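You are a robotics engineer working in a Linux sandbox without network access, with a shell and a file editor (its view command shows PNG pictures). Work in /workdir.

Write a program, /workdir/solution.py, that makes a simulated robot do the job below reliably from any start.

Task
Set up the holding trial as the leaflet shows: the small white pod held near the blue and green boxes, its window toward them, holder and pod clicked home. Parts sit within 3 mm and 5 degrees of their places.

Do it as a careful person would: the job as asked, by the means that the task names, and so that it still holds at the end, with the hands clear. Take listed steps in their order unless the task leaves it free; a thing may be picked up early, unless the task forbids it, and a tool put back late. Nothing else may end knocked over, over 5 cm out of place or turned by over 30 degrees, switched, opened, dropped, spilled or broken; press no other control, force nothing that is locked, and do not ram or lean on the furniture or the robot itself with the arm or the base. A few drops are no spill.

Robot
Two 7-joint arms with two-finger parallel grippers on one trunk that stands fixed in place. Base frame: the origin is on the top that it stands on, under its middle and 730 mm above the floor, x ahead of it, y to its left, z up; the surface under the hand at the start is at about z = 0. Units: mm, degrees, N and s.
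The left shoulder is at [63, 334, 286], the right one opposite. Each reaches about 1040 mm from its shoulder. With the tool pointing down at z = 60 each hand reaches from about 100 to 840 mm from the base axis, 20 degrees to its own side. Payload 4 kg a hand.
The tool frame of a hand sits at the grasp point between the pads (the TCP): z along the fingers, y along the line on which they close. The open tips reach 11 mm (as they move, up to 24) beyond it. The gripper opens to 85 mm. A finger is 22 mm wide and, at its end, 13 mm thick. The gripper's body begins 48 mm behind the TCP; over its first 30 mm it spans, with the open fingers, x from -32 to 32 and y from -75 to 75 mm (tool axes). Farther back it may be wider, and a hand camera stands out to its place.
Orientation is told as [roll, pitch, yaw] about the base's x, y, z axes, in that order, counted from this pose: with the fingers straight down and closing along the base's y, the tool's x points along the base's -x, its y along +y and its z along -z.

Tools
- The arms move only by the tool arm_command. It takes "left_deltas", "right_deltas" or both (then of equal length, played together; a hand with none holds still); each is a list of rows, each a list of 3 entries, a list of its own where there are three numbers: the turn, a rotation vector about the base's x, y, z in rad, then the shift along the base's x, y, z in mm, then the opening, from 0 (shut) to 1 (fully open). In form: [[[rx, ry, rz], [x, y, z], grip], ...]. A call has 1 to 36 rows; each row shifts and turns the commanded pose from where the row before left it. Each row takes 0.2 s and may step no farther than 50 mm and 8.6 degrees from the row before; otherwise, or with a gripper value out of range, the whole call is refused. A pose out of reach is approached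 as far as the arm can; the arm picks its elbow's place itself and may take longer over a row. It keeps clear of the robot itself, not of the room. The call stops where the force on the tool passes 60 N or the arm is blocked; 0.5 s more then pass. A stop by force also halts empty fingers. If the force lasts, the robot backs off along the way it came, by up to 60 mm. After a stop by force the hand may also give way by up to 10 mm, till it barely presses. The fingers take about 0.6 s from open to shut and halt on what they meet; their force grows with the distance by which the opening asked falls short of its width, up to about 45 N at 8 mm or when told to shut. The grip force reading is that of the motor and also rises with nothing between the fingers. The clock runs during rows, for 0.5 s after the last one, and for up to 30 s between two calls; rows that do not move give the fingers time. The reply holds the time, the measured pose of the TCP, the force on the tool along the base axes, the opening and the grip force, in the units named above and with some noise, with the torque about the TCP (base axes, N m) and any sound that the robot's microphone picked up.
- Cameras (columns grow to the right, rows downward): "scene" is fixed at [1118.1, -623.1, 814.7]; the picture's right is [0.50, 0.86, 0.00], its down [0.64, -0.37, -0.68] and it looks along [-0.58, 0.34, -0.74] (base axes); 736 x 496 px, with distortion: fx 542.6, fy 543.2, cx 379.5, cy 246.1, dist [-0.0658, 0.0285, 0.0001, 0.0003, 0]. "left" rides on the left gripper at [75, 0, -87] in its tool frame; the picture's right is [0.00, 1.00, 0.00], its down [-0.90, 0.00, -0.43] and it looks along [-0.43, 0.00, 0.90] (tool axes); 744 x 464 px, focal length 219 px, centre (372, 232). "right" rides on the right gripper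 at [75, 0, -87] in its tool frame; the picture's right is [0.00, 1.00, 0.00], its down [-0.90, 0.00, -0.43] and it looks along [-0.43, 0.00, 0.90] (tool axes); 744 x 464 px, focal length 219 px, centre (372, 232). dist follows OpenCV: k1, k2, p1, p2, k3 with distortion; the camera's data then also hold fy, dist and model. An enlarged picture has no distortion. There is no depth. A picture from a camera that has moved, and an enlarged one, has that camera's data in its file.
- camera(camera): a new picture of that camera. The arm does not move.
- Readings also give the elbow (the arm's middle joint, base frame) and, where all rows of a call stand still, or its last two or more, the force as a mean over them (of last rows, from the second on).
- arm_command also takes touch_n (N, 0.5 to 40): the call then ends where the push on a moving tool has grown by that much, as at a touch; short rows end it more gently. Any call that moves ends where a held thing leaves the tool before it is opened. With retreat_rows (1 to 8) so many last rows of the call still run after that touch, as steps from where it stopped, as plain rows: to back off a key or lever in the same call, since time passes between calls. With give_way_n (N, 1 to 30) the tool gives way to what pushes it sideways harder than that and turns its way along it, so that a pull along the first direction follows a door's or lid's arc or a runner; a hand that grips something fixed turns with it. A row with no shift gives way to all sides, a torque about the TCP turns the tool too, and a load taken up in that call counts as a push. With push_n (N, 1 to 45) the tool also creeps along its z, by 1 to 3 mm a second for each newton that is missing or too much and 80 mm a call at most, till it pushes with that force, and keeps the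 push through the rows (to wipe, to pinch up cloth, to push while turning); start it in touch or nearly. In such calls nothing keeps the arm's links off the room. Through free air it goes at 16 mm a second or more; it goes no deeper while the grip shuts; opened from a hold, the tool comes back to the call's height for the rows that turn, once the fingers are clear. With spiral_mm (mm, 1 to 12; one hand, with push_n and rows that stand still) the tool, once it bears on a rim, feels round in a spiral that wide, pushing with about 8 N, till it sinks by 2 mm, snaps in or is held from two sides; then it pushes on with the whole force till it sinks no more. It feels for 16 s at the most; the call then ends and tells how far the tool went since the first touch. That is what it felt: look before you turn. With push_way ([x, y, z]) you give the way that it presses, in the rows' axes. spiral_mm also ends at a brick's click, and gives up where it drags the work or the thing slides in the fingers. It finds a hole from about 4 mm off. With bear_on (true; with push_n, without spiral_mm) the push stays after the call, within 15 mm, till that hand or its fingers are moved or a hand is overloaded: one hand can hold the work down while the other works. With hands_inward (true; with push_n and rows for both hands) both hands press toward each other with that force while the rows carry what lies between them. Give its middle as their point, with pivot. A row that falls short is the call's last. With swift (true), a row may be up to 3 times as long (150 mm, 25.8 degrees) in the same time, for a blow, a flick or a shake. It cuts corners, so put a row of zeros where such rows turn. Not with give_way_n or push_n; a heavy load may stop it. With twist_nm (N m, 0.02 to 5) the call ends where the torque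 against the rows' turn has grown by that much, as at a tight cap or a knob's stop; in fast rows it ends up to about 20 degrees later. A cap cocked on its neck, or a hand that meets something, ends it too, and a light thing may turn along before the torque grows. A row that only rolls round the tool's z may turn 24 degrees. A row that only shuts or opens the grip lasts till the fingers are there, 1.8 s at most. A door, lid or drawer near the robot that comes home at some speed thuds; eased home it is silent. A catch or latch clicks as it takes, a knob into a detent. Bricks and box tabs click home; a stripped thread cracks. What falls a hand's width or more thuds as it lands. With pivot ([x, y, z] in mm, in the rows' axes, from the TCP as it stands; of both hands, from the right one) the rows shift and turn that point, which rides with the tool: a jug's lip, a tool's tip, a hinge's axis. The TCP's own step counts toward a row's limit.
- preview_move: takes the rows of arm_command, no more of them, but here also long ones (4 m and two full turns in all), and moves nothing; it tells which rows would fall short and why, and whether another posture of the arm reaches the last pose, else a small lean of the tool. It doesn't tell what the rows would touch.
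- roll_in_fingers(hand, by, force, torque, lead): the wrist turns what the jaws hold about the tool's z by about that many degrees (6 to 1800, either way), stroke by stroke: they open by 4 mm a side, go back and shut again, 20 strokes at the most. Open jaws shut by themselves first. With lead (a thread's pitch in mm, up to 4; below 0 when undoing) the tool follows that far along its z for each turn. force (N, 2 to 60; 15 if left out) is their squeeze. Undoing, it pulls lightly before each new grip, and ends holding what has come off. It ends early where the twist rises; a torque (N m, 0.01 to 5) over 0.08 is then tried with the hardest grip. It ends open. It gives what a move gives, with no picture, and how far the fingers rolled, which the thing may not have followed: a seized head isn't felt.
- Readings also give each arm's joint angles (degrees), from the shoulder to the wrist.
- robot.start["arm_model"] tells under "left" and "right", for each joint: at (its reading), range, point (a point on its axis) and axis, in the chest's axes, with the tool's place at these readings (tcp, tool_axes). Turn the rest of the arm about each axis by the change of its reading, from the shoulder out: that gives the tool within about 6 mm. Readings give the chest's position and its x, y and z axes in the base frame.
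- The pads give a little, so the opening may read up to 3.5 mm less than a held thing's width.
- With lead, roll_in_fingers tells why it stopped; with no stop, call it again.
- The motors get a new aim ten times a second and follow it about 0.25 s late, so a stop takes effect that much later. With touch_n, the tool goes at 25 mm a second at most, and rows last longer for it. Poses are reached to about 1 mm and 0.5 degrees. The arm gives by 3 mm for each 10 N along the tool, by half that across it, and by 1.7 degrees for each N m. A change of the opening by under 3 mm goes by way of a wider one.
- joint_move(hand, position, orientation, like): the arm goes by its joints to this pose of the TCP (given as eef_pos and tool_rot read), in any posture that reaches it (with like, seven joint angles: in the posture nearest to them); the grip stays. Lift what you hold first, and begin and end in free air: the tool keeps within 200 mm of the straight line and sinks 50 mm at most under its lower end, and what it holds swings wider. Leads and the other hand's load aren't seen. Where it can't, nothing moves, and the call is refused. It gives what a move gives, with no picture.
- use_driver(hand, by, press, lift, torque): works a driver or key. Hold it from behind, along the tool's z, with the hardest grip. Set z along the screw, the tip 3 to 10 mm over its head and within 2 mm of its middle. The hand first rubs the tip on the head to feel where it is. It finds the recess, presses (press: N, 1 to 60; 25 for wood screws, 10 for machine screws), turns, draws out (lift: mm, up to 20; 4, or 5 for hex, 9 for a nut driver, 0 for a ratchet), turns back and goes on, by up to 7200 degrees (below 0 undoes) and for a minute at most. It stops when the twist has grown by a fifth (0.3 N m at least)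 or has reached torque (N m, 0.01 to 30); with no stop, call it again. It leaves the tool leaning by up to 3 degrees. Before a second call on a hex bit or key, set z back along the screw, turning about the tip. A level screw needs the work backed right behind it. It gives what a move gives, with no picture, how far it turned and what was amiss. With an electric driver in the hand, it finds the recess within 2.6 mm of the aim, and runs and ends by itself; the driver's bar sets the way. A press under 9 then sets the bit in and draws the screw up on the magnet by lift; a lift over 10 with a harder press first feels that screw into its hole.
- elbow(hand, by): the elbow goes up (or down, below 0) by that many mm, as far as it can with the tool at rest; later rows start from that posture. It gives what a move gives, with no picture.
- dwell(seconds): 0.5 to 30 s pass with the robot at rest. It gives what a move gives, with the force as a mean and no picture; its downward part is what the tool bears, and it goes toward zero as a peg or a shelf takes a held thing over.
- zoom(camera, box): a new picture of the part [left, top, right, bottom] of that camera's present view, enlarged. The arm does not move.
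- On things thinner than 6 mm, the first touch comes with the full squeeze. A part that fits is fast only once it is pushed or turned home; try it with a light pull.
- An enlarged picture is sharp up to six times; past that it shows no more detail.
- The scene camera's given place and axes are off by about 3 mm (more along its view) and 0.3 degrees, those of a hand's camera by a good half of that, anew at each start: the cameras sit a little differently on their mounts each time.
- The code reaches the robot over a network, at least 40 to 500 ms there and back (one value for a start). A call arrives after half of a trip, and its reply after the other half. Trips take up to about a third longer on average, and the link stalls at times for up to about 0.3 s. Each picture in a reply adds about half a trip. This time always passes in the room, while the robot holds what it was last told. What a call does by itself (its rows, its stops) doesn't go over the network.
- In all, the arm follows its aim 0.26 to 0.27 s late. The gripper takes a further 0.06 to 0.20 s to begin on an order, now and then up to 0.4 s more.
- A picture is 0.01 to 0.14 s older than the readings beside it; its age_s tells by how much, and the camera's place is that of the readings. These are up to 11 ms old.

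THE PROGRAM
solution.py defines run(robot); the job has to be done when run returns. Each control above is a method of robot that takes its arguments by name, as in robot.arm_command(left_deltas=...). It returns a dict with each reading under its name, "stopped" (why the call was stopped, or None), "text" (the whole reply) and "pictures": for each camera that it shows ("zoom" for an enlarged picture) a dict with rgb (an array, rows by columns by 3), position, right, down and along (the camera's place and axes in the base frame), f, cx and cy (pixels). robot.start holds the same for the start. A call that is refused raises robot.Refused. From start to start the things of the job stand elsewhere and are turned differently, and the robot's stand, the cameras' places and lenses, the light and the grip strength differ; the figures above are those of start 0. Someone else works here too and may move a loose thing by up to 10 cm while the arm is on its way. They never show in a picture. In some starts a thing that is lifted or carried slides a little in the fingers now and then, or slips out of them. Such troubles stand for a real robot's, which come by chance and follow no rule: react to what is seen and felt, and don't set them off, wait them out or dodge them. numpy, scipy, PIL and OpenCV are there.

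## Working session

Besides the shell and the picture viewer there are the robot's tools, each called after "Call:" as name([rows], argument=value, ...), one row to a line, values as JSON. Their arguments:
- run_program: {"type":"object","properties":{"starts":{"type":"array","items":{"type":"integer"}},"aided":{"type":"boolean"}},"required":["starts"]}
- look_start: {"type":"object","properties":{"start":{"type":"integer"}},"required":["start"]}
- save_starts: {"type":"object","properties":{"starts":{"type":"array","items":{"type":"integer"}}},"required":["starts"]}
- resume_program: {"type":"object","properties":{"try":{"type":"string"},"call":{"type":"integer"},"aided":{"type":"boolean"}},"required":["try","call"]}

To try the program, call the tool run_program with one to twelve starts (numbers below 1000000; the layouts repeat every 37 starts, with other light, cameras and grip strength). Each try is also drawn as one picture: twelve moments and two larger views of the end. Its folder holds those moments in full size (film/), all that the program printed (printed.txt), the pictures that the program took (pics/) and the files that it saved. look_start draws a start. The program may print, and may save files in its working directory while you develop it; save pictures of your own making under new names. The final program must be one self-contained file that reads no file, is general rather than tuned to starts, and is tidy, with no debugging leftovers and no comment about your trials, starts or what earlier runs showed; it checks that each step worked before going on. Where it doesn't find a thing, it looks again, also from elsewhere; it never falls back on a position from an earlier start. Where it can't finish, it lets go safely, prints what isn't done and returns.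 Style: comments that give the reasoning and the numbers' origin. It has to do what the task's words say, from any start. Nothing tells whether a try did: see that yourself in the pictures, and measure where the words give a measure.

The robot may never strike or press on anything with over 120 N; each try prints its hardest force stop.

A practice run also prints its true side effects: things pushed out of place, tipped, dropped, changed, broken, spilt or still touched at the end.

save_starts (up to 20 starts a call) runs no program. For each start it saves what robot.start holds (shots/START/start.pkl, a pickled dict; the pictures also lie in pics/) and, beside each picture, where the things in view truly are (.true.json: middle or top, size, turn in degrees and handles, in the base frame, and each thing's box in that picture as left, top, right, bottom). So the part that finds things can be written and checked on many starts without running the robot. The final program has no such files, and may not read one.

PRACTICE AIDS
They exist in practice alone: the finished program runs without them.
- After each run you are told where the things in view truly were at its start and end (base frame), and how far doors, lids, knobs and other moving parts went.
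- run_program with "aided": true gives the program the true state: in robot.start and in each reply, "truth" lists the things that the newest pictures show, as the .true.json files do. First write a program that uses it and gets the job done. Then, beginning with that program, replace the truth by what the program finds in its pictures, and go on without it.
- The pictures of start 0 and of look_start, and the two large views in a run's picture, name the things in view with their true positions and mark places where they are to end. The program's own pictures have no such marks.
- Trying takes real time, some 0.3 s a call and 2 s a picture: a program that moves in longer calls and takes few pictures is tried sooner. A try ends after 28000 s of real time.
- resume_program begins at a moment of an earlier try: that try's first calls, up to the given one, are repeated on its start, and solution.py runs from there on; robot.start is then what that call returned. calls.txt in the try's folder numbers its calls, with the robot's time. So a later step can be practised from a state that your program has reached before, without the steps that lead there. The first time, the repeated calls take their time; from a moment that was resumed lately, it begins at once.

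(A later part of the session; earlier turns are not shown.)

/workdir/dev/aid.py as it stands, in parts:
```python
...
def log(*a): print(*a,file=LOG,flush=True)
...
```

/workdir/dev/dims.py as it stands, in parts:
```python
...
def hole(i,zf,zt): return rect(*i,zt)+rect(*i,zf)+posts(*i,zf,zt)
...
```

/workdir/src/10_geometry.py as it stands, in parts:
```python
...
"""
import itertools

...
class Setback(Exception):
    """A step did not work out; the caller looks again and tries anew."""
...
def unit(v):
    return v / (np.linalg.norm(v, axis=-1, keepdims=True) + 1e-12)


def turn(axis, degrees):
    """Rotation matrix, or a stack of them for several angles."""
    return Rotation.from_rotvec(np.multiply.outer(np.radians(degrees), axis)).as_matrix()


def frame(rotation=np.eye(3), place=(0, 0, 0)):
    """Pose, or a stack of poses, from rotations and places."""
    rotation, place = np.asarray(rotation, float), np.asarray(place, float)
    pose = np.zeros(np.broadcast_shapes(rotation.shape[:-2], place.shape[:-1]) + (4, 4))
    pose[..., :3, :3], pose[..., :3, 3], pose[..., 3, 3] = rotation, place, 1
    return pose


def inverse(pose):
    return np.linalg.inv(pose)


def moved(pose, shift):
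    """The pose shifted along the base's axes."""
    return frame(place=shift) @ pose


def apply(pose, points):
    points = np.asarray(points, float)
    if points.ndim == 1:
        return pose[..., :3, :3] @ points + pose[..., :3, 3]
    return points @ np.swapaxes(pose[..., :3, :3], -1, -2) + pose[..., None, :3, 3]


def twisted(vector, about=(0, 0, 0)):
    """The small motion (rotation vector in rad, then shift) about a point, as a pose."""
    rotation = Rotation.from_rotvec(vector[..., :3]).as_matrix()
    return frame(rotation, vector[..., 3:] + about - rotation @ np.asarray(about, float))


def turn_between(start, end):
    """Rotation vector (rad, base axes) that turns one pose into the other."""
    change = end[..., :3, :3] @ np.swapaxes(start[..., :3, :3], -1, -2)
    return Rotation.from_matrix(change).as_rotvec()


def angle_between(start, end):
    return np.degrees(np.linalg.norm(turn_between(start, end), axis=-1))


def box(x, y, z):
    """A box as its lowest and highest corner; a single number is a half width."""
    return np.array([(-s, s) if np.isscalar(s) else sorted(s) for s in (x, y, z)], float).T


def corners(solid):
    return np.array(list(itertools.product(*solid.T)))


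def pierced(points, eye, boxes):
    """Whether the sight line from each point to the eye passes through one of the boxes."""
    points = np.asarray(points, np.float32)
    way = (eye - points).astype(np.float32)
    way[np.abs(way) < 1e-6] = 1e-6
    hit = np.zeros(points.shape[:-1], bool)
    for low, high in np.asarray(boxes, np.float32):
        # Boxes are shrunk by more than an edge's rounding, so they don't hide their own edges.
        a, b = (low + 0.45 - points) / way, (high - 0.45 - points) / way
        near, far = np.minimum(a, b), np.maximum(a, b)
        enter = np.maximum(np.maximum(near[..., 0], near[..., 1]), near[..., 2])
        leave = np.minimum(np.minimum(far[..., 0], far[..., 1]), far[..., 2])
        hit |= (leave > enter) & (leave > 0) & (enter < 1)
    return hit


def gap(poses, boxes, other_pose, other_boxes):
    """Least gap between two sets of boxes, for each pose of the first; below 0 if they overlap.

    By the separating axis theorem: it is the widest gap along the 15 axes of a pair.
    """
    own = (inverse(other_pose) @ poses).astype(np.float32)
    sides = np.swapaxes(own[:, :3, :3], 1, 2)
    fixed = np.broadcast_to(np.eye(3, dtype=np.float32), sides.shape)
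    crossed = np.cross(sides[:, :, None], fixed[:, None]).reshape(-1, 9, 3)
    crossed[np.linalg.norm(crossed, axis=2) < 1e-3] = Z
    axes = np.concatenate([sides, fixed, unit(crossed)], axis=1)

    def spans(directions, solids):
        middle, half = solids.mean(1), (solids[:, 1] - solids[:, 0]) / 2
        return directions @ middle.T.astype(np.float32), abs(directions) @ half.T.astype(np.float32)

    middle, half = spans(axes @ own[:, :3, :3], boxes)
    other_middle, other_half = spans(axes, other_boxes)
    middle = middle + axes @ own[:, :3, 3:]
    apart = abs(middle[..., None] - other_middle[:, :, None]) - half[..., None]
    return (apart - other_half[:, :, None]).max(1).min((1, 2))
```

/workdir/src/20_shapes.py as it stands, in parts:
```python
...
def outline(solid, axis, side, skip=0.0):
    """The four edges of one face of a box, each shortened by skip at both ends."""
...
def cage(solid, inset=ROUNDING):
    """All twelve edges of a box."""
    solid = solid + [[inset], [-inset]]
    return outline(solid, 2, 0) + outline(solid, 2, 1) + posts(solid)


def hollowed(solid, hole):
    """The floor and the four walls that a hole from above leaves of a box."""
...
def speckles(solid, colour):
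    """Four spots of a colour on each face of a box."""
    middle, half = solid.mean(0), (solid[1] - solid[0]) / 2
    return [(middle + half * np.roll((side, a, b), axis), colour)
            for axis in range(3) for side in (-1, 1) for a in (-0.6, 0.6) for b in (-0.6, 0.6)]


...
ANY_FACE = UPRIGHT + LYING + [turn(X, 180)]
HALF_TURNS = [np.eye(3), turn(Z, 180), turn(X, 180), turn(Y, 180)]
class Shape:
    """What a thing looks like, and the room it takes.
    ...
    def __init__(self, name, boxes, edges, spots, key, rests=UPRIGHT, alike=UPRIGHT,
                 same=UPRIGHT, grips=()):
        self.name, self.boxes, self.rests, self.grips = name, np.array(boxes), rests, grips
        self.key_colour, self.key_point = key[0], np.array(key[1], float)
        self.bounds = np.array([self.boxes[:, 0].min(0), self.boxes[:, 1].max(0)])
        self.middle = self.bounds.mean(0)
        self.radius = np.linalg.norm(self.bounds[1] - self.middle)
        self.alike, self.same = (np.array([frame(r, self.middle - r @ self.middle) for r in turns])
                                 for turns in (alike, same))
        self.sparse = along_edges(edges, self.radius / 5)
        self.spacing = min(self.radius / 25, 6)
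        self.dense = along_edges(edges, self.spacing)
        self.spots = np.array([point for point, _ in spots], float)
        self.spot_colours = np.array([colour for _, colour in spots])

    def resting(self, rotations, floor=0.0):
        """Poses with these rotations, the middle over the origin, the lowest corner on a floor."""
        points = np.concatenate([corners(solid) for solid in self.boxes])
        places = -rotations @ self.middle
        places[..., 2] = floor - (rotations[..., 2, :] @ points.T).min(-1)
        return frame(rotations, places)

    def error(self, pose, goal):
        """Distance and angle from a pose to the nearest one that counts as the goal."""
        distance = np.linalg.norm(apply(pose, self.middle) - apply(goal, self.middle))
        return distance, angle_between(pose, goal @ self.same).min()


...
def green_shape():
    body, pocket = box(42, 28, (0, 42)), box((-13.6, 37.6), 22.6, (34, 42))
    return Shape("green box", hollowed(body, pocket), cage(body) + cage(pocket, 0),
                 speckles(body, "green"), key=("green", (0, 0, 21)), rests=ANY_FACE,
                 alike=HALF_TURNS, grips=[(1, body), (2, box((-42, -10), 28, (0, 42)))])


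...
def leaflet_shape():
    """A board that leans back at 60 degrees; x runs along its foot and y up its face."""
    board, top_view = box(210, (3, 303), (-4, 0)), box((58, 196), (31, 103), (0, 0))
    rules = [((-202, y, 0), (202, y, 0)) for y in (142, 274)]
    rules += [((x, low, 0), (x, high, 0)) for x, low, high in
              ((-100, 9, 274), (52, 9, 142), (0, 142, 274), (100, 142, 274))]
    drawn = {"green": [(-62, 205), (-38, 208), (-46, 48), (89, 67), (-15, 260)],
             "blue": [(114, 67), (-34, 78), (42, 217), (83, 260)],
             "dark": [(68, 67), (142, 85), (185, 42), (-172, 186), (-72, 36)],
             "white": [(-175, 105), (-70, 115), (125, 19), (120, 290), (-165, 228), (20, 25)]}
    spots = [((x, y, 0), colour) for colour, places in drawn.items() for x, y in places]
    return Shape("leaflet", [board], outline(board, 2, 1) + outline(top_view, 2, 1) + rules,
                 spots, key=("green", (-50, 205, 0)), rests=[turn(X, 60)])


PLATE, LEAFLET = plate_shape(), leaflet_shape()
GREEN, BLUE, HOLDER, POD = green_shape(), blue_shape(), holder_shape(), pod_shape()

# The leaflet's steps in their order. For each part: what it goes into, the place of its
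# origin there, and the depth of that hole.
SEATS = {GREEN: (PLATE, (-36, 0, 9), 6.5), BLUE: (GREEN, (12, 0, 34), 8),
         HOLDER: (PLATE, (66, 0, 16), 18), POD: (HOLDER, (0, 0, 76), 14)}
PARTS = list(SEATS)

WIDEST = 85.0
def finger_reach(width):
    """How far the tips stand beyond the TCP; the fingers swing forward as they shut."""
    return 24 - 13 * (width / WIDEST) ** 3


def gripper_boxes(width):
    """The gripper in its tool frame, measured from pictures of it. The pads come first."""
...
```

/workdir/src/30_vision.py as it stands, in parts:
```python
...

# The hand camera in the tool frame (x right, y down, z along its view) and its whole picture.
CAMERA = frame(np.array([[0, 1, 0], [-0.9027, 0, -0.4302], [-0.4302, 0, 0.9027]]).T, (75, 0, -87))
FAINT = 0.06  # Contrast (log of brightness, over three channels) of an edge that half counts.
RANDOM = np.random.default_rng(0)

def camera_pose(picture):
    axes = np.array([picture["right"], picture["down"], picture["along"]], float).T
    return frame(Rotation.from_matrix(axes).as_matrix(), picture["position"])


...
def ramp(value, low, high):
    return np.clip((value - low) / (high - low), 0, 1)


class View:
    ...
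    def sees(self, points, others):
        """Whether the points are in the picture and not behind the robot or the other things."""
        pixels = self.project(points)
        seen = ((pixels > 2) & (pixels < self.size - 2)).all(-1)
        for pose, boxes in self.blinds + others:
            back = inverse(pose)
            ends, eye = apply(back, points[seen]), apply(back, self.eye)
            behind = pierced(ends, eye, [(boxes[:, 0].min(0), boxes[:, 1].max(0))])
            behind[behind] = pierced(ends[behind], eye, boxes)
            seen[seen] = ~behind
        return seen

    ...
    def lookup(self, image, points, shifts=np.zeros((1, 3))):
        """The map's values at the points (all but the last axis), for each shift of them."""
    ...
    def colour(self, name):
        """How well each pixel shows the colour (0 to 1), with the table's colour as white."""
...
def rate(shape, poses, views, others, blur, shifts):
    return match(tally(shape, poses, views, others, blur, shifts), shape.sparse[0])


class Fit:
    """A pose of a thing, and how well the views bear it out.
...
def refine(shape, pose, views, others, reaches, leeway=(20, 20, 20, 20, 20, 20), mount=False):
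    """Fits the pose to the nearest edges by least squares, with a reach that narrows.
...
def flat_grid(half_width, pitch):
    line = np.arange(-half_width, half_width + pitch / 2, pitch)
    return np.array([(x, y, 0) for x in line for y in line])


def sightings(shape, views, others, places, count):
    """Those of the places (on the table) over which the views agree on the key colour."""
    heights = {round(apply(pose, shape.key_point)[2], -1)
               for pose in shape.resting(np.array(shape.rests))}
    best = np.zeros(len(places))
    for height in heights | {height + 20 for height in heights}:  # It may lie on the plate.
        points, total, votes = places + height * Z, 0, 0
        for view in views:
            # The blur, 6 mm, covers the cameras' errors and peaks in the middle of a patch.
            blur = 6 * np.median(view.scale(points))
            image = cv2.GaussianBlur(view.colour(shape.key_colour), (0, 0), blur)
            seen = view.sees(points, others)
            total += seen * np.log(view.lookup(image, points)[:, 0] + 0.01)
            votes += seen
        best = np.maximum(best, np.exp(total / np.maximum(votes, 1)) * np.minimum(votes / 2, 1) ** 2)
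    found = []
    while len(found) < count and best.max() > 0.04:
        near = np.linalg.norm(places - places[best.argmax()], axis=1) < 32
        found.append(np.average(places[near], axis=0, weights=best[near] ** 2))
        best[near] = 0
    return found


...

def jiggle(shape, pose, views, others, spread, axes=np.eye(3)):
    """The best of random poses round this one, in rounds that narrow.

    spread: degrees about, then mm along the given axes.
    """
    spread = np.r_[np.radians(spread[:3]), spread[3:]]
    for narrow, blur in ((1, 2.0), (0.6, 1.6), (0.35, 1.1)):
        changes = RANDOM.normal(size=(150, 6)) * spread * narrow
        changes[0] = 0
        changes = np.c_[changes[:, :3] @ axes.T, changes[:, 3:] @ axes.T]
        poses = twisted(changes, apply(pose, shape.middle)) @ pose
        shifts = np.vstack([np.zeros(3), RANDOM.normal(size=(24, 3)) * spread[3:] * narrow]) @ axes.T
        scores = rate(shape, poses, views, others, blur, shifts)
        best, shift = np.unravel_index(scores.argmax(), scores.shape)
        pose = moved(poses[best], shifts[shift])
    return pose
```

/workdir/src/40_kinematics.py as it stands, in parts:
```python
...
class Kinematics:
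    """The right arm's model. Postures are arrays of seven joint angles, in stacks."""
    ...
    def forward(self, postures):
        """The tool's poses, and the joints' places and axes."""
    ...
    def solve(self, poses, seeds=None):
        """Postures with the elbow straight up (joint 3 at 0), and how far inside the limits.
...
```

View /tmp/m.png

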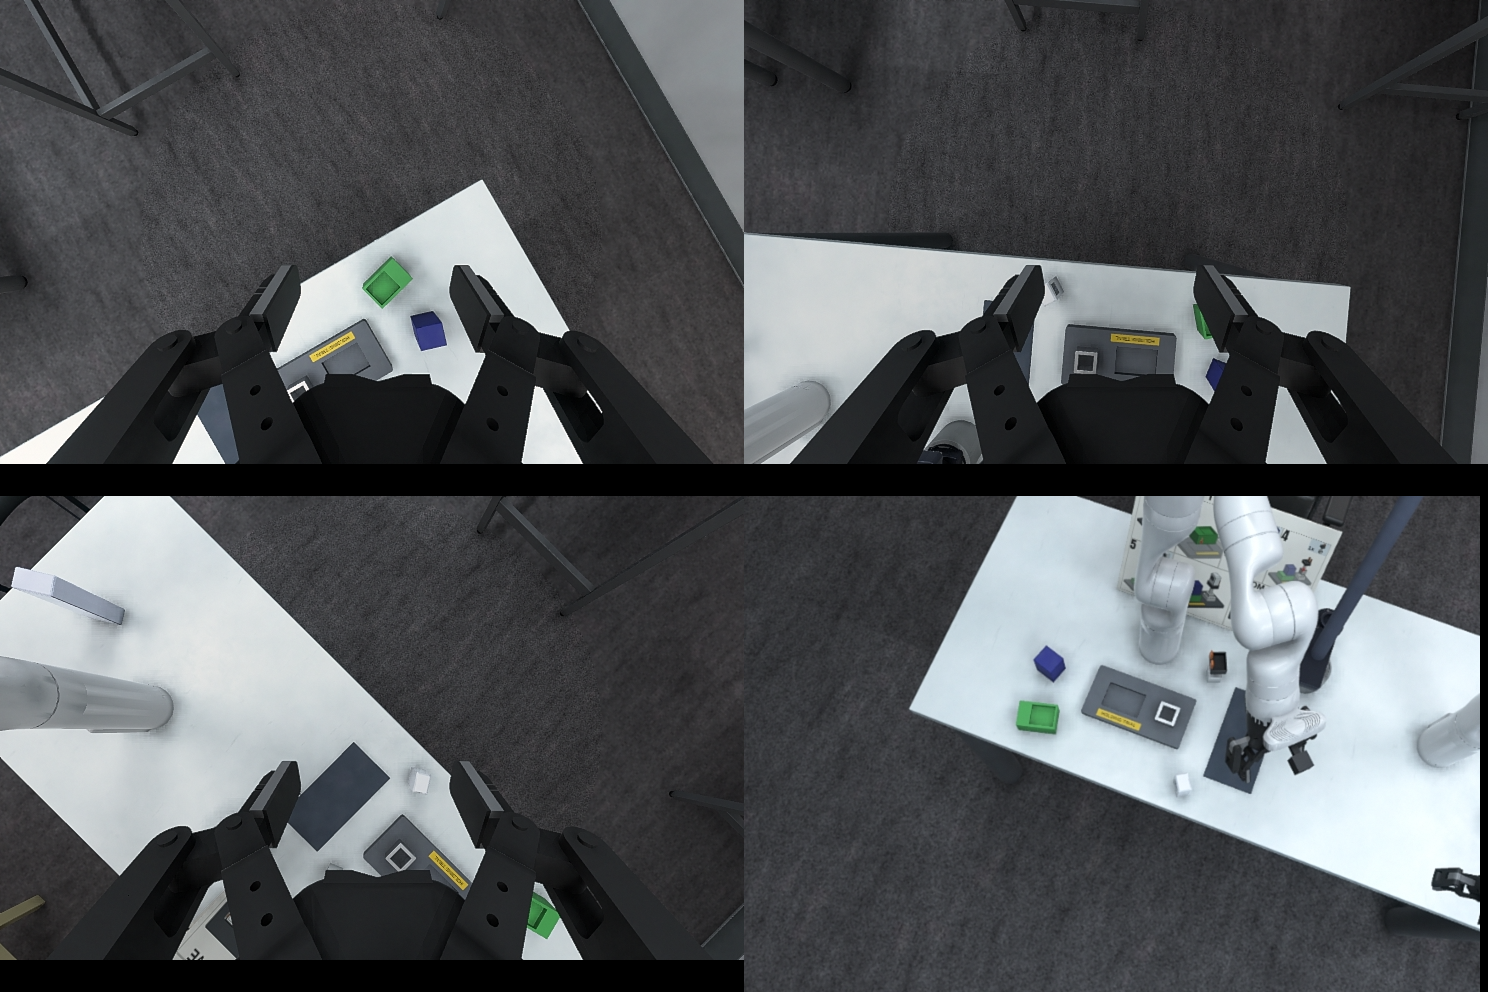

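```bash
cd /workdir && grep -A3 "^open" runs/013_start29/log.txt | grep -E "^(open|away)" | cut -c1-70; python3 - <<'E'
p='src/10_geometry.py'; s=open(p).read()
s=s.replace('''def pierced(points''','''def hull(boxes):
    """The one box round several, as a set of boxes."""
    return np.array([[boxes[:, 0].min(0), boxes[:, 1].max(0)]])


def lowest(poses, boxes):
    """The height of the boxes' lowest corner at each pose."""
    up, middle, half = poses[..., 2, :3], boxes.mean(1), (boxes[:, 1] - boxes[:, 0]) / 2
    return (up @ middle.T - abs(up) @ half.T).min(-1) + poses[..., 2, 3]


def pierced(points''')
s=s.replace('''def box(x, y, z):''','''def line(start, end, step):
    """Poses after start up to end, at most step mm and 7 degrees apart."""
    change = np.r_[turn_between(start, end), end[:3, 3] - start[:3, 3]]
    count = int(np.ceil(max(np.linalg.norm(change[3:]) / step, angle_between(start, end) / 7, 1)))
    return twisted(np.outer(np.arange(1, count + 1) / count, change), start[:3, 3]) @ start


def box(x, y, z):''')
s=s.replace('''def gap(poses, boxes''','''def hidden(points, eyes, solids):
    """The same for solids, each given as its pose and its boxes."""
    points, eyes = np.broadcast_arrays(points, eyes)
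    hit = np.zeros(points.shape[:-1], bool)
    for pose, boxes in solids:
        ends, starts = ((v[~hit] - pose[:3, 3]) @ pose[:3, :3] for v in (points, eyes))
        behind = pierced(ends, starts, hull(boxes))
        behind[behind] = pierced(ends[behind], starts[behind], boxes)
        hit[~hit] = behind
    return hit


def gap(poses, boxes''')
s=s.replace('''        middle, half = solids.mean(1), (solids[:, 1] - solids[:, 0]) / 2
        return directions @ middle.T.astype(np.float32), abs(directions) @ half.T.astype(np.float32)
''','''        low, high = solids.astype(np.float32).transpose(1, 2, 0)
        return directions @ (high + low) / 2, abs(directions) @ (high - low) / 2
''')
open(p,'w').write(s)

p='src/20_shapes.py'; s=open(p).read()
s=s.replace("self.bounds = np.array([self.boxes[:, 0].min(0), self.boxes[:, 1].max(0)])","self.bounds = hull(self.boxes)[0]")
s=s.replace("""        points = np.concatenate([corners(solid) for solid in self.boxes])
        places = -rotations @ self.middle
        places[..., 2] = floor - (rotations[..., 2, :] @ points.T).min(-1)
""","""        places = -rotations @ self.middle
        places[..., 2] = floor - lowest(frame(rotations), self.boxes)
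""")
s=s.replace('''    return Shape("green box", hollowed(body, pocket), cage(body) + cage(pocket, 0),
                 speckles(body, "green"), key=("green", (0, 0, 21)), rests=ANY_FACE,
                 alike=HALF_TURNS, grips=[(1, body), (2, box((-42, -10), 28, (0, 42)))])''',
'''    # It is too long to grip end to end, but the pocket's thick wall can be pinched that way.
    wall, solid_end = box((-42, -13.6), 22.6, (34, 42)), box((-42, -13.6), 28, (0, 42))
    return Shape("green box", hollowed(body, pocket), cage(body) + cage(pocket, 0),
                 speckles(body, "green"), key=("green", (0, 0, 21)), rests=ANY_FACE,
                 alike=HALF_TURNS, grips=[(0, wall), (1, body), (2, solid_end)])''')
s=s.replace('''    return Shape("leaflet", [board], outline(board, 2, 1) + outline(top_view, 2, 1) + rules,
                 spots, key''','''    prop = [box(190, (50, 190), (-85, -4)), box(190, (80, 130), (-135, -4))]
    return Shape("leaflet", [board] + prop, outline(board, 2, 1) + outline(top_view, 2, 1) + rules,
                 spots, key''')
s=s.replace('''# The leaflet's steps in their order. For each part: what it goes into, the place of its
# origin there, and the depth of that hole.
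SEATS = {GREEN: (PLATE, (-36, 0, 9), 6.5), BLUE: (GREEN, (12, 0, 34), 8),
         HOLDER: (PLATE, (66, 0, 16), 18), POD: (HOLDER, (0, 0, 76), 14)}
PARTS = list(SEATS)
''','''# The leaflet's steps in their order: what each part goes into, and its origin's place there.
SEATS = {GREEN: (PLATE, (-36, 0, 9)), BLUE: (GREEN, (12, 0, 34)),
         HOLDER: (PLATE, (66, 0, 16)), POD: (HOLDER, (0, 0, 75.7))}
PARTS = list(SEATS)
CLICKING = (HOLDER, POD)
''')
open(p,'w').write(s)

p='src/30_vision.py'; s=open(p).read()
s=s.replace('''        for pose, boxes in self.blinds + others:
            back = inverse(pose)
            ends, eye = apply(back, points[seen]), apply(back, self.eye)
            behind = pierced(ends, eye, [(boxes[:, 0].min(0), boxes[:, 1].max(0))])
            behind[behind] = pierced(ends[behind], eye, boxes)
            seen[seen] = ~behind
''','''        seen[seen] = ~hidden(points[seen], self.eye, self.blinds + others)
''')
s=s.replace('''# The hand camera in the tool frame (x right, y down, z along its view) and its whole picture.
CAMERA = frame(np.array([[0, 1, 0], [-0.9027, 0, -0.4302], [-0.4302, 0, 0.9027]]).T, (75, 0, -87))
''','')
s=s.replace('''def camera_pose(picture):
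''','''def camera_pose(picture):
    """A camera's frame has x to the picture's right, y down it and z along the view."""
''')
a=s.index('def sightings('); b=s.index('def jiggle(')
s=s[:a]+'''def sightings(shape, views, others, places, floors, count):
    """Those of the places (on the table) over which the views agree on the key colour."""
    heights = apply(shape.resting(np.array(shape.rests)), shape.key_point)[:, 2]
    # The blur, 6 mm, covers the cameras' errors and peaks in the middle of a patch.
    images = [cv2.GaussianBlur(view.colour(shape.key_colour), (0, 0), 6 * view.f / view.eye[2])
              for view in views]
    best = np.zeros(len(places))
    for height in np.unique(np.round(np.add.outer(heights, floors), -1)):
        points, total, votes = places + height * Z, 0, 0
        for view, image in zip(views, images):
            seen = view.sees(points, others)
            total += seen * np.log(view.lookup(image, points)[:, 0] + 0.01)
            votes += seen
        agreed = np.exp(total / np.maximum(votes, 1)) * np.minimum(votes / 2, 1) ** 2
        best = np.maximum(best, agreed)
    found = []
    while len(found) < count and best.max() > 0.03:
        near = np.linalg.norm(places - places[best.argmax()], axis=1) < 0.8 * min(shape.radius, 50)
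        found.append(np.average(places[near], axis=0, weights=best[near] ** 2))
        best[near] = 0
    return found


def bare_table(views, others, places):
    """Those of the places that are white table for 70 mm all round."""
    points, white, votes = places[:, None] + flat_grid(70, 35), 0, 0
    for view in views:
        seen = view.sees(points, others)
        white += seen * view.lookup(view.colour("white"), points)[..., 0]
        votes += seen
    return places[(white > 0.7 * votes).all(1)]


def search(shape, views, others, keys, floors=(0,), guesses=(), askew=False):
    """Fits of the thing with its key point over one of the keys, the best first.

    Every way to rest (with askew, any turn at all) is tried in a grid of places. The best
    few and the guesses are tipped at random, since a thing may lean, and fitted to the edges.
    """
    pitch = 4 if shape.radius < 200 else 7
    headings = np.linspace(0, 360, int(6.3 * shape.radius / (2.2 * pitch)), endpoint=False)
    rotations = np.array([turn(Z, headings) @ rest for rest in shape.rests]).reshape(-1, 3, 3)
    if askew:
        rotations = Rotation.random(1500, RANDOM).as_matrix()
    grid, rough = flat_grid(5 * pitch, pitch), []
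    for key, floor in itertools.product(keys, floors):
        poses = shape.resting(rotations, floor)
        poses = moved(poses, (key - apply(poses, shape.key_point)) * (1, 1, 0))
        for batch in np.array_split(poses, len(poses) // 200 + 1):
            scores = rate(shape, batch, views, others, 0.55 * pitch, grid)
            rough += zip(scores.max(1), moved(batch, grid[scores.argmax(1)]))
    chosen = []
    for _, pose in sorted(rough, key=lambda entry: -entry[0]):
        if len(chosen) == 4 + len(keys):
            break
        fresh = all(np.hypot(*shape.error(pose, other @ alike)) > 22
                    for other in chosen for alike in shape.alike)
        if fresh and fits_in(shape, pose, others, 8):
            chosen.append(pose)
    leeway = {LEAFLET: (1, 1, 1, 10, 10, 10), PLATE: (0.3, 0.3, 10, 10, 10, 1)}.get(shape, [10] * 6)
    fits = []
    for pose in chosen + list(guesses):
        if shape in PARTS:
            pose = jiggle(shape, pose, views, others, (8, 8, 5, 3, 3, 4))
        pose = refine(shape, pose, views, others, np.array([1.2, 0.8, 0.5]) * pitch, leeway)
        for variant in pose @ shape.alike:
            variant = refine(shape, variant, views, others, (3, 2, 1.2, 0.8), leeway)
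            if fits_in(shape, variant, others, 8):
                fits.append(Fit(shape, variant, views, others))
    return sorted(fits, key=lambda fit: -fit.evidence)


def fits_in(shape, pose, others, slack):
    """Whether the thing, give or take slack mm, is neither in the table nor in another thing."""
    return lowest(pose, shape.boxes) > -slack and all(
        gap(pose[None], shape.boxes, *solid)[0] > -slack for solid in others)


'''+s[b:]
open(p,'w').write(s)
E
cat > src/50_planning.py <<'E'
# ---------------------------------------------------------------------------- planning

MAT = 4  # The parts mat is this thick; the fingers treat the whole table as that high.
HEADROOM = 135  # The empty hand travels above the tallest part, wherever that has been put.
PLAY = 14  # The fingers open this much wider than the part, to go round it or to let go.
BACK = frame(place=(0, 0, -60))  # From a grasp to where the fingers are clear of the part.
LIFT = 30  # A gripped part first rises this far: out of the deepest hole, 18 mm.
STEEPEST = 62  # Tilted farther from straight down, the hand's body is too near the table.

# A camera that looks straight down, with the top of its picture toward x.
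DOWNWARD = np.array([[0, -1, 0], [-1, 0, 0], [0, 0, -1.0]])


def tilt(tools):
    return np.degrees(np.arccos(np.clip(-tools[..., 2, 2], -1, 1)))


@functools.cache
def grasps_of(part):
    """For each way to close on the part: its width, tool poses in its frame and their costs."""
    sets = []
    for axis, held in part.grips:
        width = held[1, axis] - held[0, axis]
        closing, along = np.eye(3)[axis], np.eye(3)[axis - 1]
        rotations = turn(closing, np.arange(0, 360, 15)) @ np.c_[np.cross(closing, along), closing, along]
        rotations = np.concatenate([rotations, rotations @ turn(Z, 180)])
        tips = [(aside, 0, depth - finger_reach(width))
                for aside in (0, -12, 12, -24, 24) for depth in range(-24, 28, 3)]
        poses = (frame(rotations, held.mean(0))[:, None] @ frame(place=tips)).reshape(-1, 4, 4)
        pad = apply(poses, [(x, 0, finger_reach(width) - z)
                            for x in range(-10, 11, 4) for z in range(1, 38, 2)])
        touching = ((pad >= held[0]) & (pad <= held[1])).all(2)
        area = 4 * 2 * touching.sum(1)
        centre = (pad * touching[..., None]).sum(1) / np.maximum(touching.sum(1), 1)[:, None]
        # A wide contact holds best, and one in line with the part's middle pushes it straight.
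        lever = np.linalg.norm((centre - part.middle) * (1, 1, 0.2), axis=1)
        keep = area >= 56
        for boxes, least in ((gripper_boxes(width)[2:], 5), (gripper_boxes(width + 6)[:2], 1.5),
                             (swept_gripper(width + PLAY), 1.5)):
            keep[keep] = gap(poses[keep], boxes, np.eye(4), part.boxes) > least
        sets.append((width, poses[keep], 500 / area[keep] + lever[keep] / 8))
    return sets


def swept_gripper(width):
    """The room that the gripper passes through on its way from BACK."""
    return gripper_boxes(width) + [BACK[:3, 3], (0, 0, 0)]


class Room:
    """Where things stand, and the viewpoints, grasps and ways that keep clear of them.

    A load is what moves with the tool: a list of (pose in the tool frame, boxes).
    """

    def __init__(self, model):
        self.model, self.poses = model, {}
        self.bare = np.zeros((0, 3))  # Places on the table at which a part may be set down.
        column = np.array([box(46, 46, (0, 340))])
        mast = np.array([box(80, 80, (0, 130)), box(25, 25, (0, 900))])
        self.robot = [(frame(place=model.base), column), (np.eye(4), mast),
                      (frame(place=model.base * (1, -1, 1)), column)]

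    def solids(self, *without):
        """The known things, and the robot's own columns and mast."""
        return self.robot + [(pose, shape.boxes) for shape, pose in self.poses.items()
                             if shape not in without]

    def seat(self, part):
        parent, origin = SEATS[part]
        return self.poses[parent] @ frame(place=origin)

    def clearance(self, tools, load, *without):
        """The least gap, up to 40 mm, between the load at each tool pose and all else."""
        least = np.full(len(tools), 40.0)
        for offset, boxes in load:
            poses = tools @ offset
            least = np.minimum(least, lowest(poses, boxes) - MAT)
            for pose, solid in self.solids(*without):
                near = gap(poses, hull(boxes), pose, hull(solid)) < least
                if near.any():
                    least[near] = np.minimum(least[near], gap(poses[near], boxes, pose, solid))
        return least

    def reach(self, tools, seeds=None):
        """As Kinematics.solve, but out of reach too where the arm would touch the leaflet."""
        postures, margin = self.model.solve(tools, seeds)
        if LEAFLET in self.poses:
            pose, joints = self.poses[LEAFLET], self.model.forward(postures)[1]
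            links = np.concatenate([np.linspace(joints[:, 3], joints[:, end], 5, endpoint=False)
                                    for end in (1, 5)])
            link = np.array([box(48, 48, 48)])  # The arm is 92 mm thick.
            room = gap(frame(pose[:3, :3], links.reshape(-1, 3)), link, pose, LEAFLET.boxes)
            margin[room.reshape(len(links), -1).min(0) < 10] = -99
        return postures, margin

    def strain(self, tools, width, part):
        """What it costs to grip or let go of the part at each tool pose; infinite if it can't be."""
        costs, able = tilt(tools) / 10, tilt(tools) < STEEPEST
        if able.any():
            hand = np.concatenate([gripper_boxes(width)[:2], swept_gripper(width + PLAY)])
            room = self.clearance(tools[able], [(np.eye(4), hand)], part)
            costs[able] += 3 * ramp(room, 10, 0)
            able[able] = room > 2
        for way in (tools, tools @ BACK, moved(tools, LIFT * Z)):
            if able.any():
                margin = self.reach(way[able])[1]
                costs[able] += ramp(margin, 8, 0)
                able[able] = margin > 0
        return np.where(able, costs, np.inf)

    def cheapest(self, part, width, grasps, costs, targets):
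        """The best of the grasps with the best of the targets: (cost, grasp, target), or None.

        targets: poses for the part, and their costs.
        """
        tools = (targets[0][:, None] @ grasps).reshape(-1, 4, 4)
        costs = np.add.outer(targets[1], costs).ravel()
        hopes = np.where(tilt(tools) < STEEPEST, costs + tilt(tools) / 10, np.inf)
        order, best = np.argsort(hopes)[:min(np.isfinite(hopes).sum(), 4000)], (np.inf, None)
        for first in range(0, len(order), 250):
            batch = order[first:first + 250]
            if hopes[batch[0]] > best[0] - 1:
                break
            totals = costs[batch] + self.strain(tools[batch], width, part)
            best = min(best, (totals.min(), batch[totals.argmin()]), key=lambda entry: entry[0])
        if best[1] is not None:
            return best[0], grasps[best[1] % len(grasps)], targets[0][best[1] // len(grasps)]

    def transfer(self, part, targets):
        """How to take the part to one of the targets: (width, grasp, target), or None."""
        plans = []
        for width, grasps, costs in grasps_of(part):
            costs = costs + self.strain(self.poses[part] @ grasps, width, part)
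            able = np.isfinite(costs)
            plan = self.cheapest(part, width, grasps[able], costs[able], targets)
            if plan:
                plans.append((plan[0], width, *plan[1:]))
        return min(plans, key=lambda plan: plan[0])[1:] if plans else None

    def seats(self, part):
        """The part's poses in its seat, as targets."""
        return self.seat(part) @ part.same, np.zeros(len(part.same))

    def stops(self, part, now):
        """Targets on the bare table, near where the part is now and in easy reach.

        Upright is best. Failing that, another face must come down, to get on from there.
        """
        radii = np.linalg.norm(self.bare - self.model.base, axis=1)
        spots = self.bare[(radii > 300) & (radii < 620)]
        elbow_room = [(np.eye(4), np.array([box(60, 60, (50, 60))]))]
        rooms = self.clearance(frame(place=spots), elbow_room, part)
        costs = np.linalg.norm(spots - now[:3, 3], axis=1) / 150 + 4 * ramp(rooms, 40, 0)
        chosen = []
        for index in np.argsort(costs):
            apart = all(np.linalg.norm(spots[index] - spots[other]) > 90 for other in chosen)
            if len(chosen) < 3 and apart and rooms[index] > 10:
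                chosen.append(index)
        poses, prices = [], []
        for rest in ANY_FACE if part is not HOLDER else part.rests:
            up = max((rest @ same[:3, :3])[2, 2] for same in part.same)
            price = 0 if up > 0.9 else 12 * (1 - up) + 6 * (rest[2] @ now[2, :3] > 0.9)
            turned = part.resting(turn(Z, np.arange(0, 360, 30)) @ rest)
            for index in chosen:
                poses += list(moved(turned, spots[index]))
                prices += [price + costs[index]] * len(turned)
        return np.reshape(poses, (-1, 4, 4)), np.array(prices)

    def viewpoint(self, shape, pose, mount, posture, used):
        """A tool pose for a close look, unlike those used (camera poses) for this thing so far."""
        middle, cameras, costs = apply(pose, shape.middle), [], []
        for slant, distance in itertools.product((-45, -30, -15, 20, 35, 50), (220, 280, 350)):
            # The fingers begin just under the picture's centre, so the thing must be above it.
            above = np.degrees(np.arcsin(shape.radius / distance)) - 3
            headings = turn(Z, np.arange(0, 360, 30))
            eyes = middle + distance * headings @ turn(Y, -slant) @ Z
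            cameras += list(frame(headings @ turn(Y, above - slant) @ DOWNWARD, eyes))
            costs += [distance / 100 + abs(abs(slant) - 35) / 20] * len(eyes)
        cameras, costs = np.array(cameras), np.array(costs)
        tools, eyes, hand = cameras @ inverse(mount), cameras[:, :3, 3], gripper_boxes(WIDEST)
        postures, margin = self.reach(tools)
        room = self.clearance(tools, [(np.eye(4), hand)])
        able = (margin > 3) & (room > 30) & (lowest(tools, hand) > HEADROOM)
        if not able.any():
            raise Setback(f"the {shape.name} can't be seen from close by")
        points = apply(pose, shape.sparse[0][::3])
        costs += 8 * hidden(points, eyes[:, None], self.solids(shape)).mean(1)
        costs += abs(postures - posture).max(1) / 150
        for camera in used:
            cosine = unit(eyes - middle) @ unit(camera[:3, 3] - middle)
            costs += 6 * np.exp(-(np.degrees(np.arccos(np.clip(cosine, -1, 1))) / 35) ** 2)
            costs += 2 * np.exp(-(angle_between(cameras, camera) / 60) ** 2)
        return tools[able][costs[able].argmin()]

    def route(self, start, goal, load, floor):
        """Three runs of poses: up, across and down. The load crosses as little over floor as it can.

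        The lower a part is carried, the less it bounces if it slips out.
        """
        for least, more in itertools.product((18, 9, 3), (0, 20, 45, 75, 110, 150, 200)):
            tops = [self.raised(end, load, floor + more) for end in (start, goal)]
            if any(top is None for top in tops):
                continue
            for across in self.crossings(*tops):
                bottom = min(lowest(across @ offset, boxes).min() for offset, boxes in load)
                if bottom > floor - 8 and self.clearance(across, load).min() > least:
                    return tops[0][None], across, goal[None]
        raise Setback("there is no clear way for the hand")

    def raised(self, tool, load, level):
        """The pose with the load up at that level: straight up, or aslant where the reach ends."""
        rise = level - min(lowest(tool @ offset, boxes) for offset, boxes in load)
        if rise <= 0:
            return tool
        inward = unit((self.model.base - tool[:3, 3]) * (1, 1, 0))
        tops = moved(tool, rise * (Z + np.outer((0, 0.3, -0.3, 0.6, -0.6, 1), inward)))
        for top in tops[self.reach(tops)[1] > -2]:
            room = self.clearance(np.array([tool, *line(tool, top, 8)]), load)
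            if room.min() >= min(room[0] - 0.5, 6):
                return top

    def crossings(self, start, goal):
        """Ways from one pose to the other within reach: straight, then as the joints swing.

        The hand turns as the joints do, since the short way round may be past a joint's stop.
        """
        ends = self.model.solve(np.array([start, goal]))[0]
        count = max(abs(ends[1] - ends[0]).max() / 6, np.linalg.norm(goal[:3, 3] - start[:3, 3]) / 25)
        postures = np.linspace(*ends, int(count) + 2)
        swung = self.model.forward(postures)[0]
        swung[0], swung[-1] = start, goal
        straight = frame(swung[:, :3, :3], np.linspace(start[:3, 3], goal[:3, 3], len(swung)))
        for poses in (straight, swung):
            # The limits have 5 degrees to spare, and the hand may already stand in them.
            if self.reach(poses[1:], postures[1:])[1].min() > -4:
                yield poses
E
sed -i 's/^import itertools/import functools\nimport itertools/' src/10_geometry.py
```

```text
open t 42.5 p [616.2, -382.8, 43.3] [0.1, 0.3, -44.8] F [0.06, 0.2, 0.
away t 43.9 p [615.9, -383.9, 144.2] [0.1, 0.3, -44.8] F [0.9, -1.6, -
open t 91.3 p [607.4, -373.1, 93.0] [0.2, -0.1, 135.0] F [-0.12, 0.18,
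away t 92.7 p [607.3, -374.0, 194.6] [0.2, -0.1, 135.0] F [-0.3, -0.7,
open t 204.2 p [543.3, -310.0, 103.1] [-0.4, 0.2, 134.7] F [-0.42, 0.1
away t 205.7 p [542.3, -309.2, 190.6] [-0.4, 0.3, 134.8] F [0.5, 0.8, 
open t 286.4 p [544.1, -310.0, 143.3] [0.2, 0.4, 135.0] F [0.11, 0.01,
away t 287.8 p [543.4, -309.7, 229.4] [0.1, 0.4, 135.0] F [-0.1, -1.0,
```

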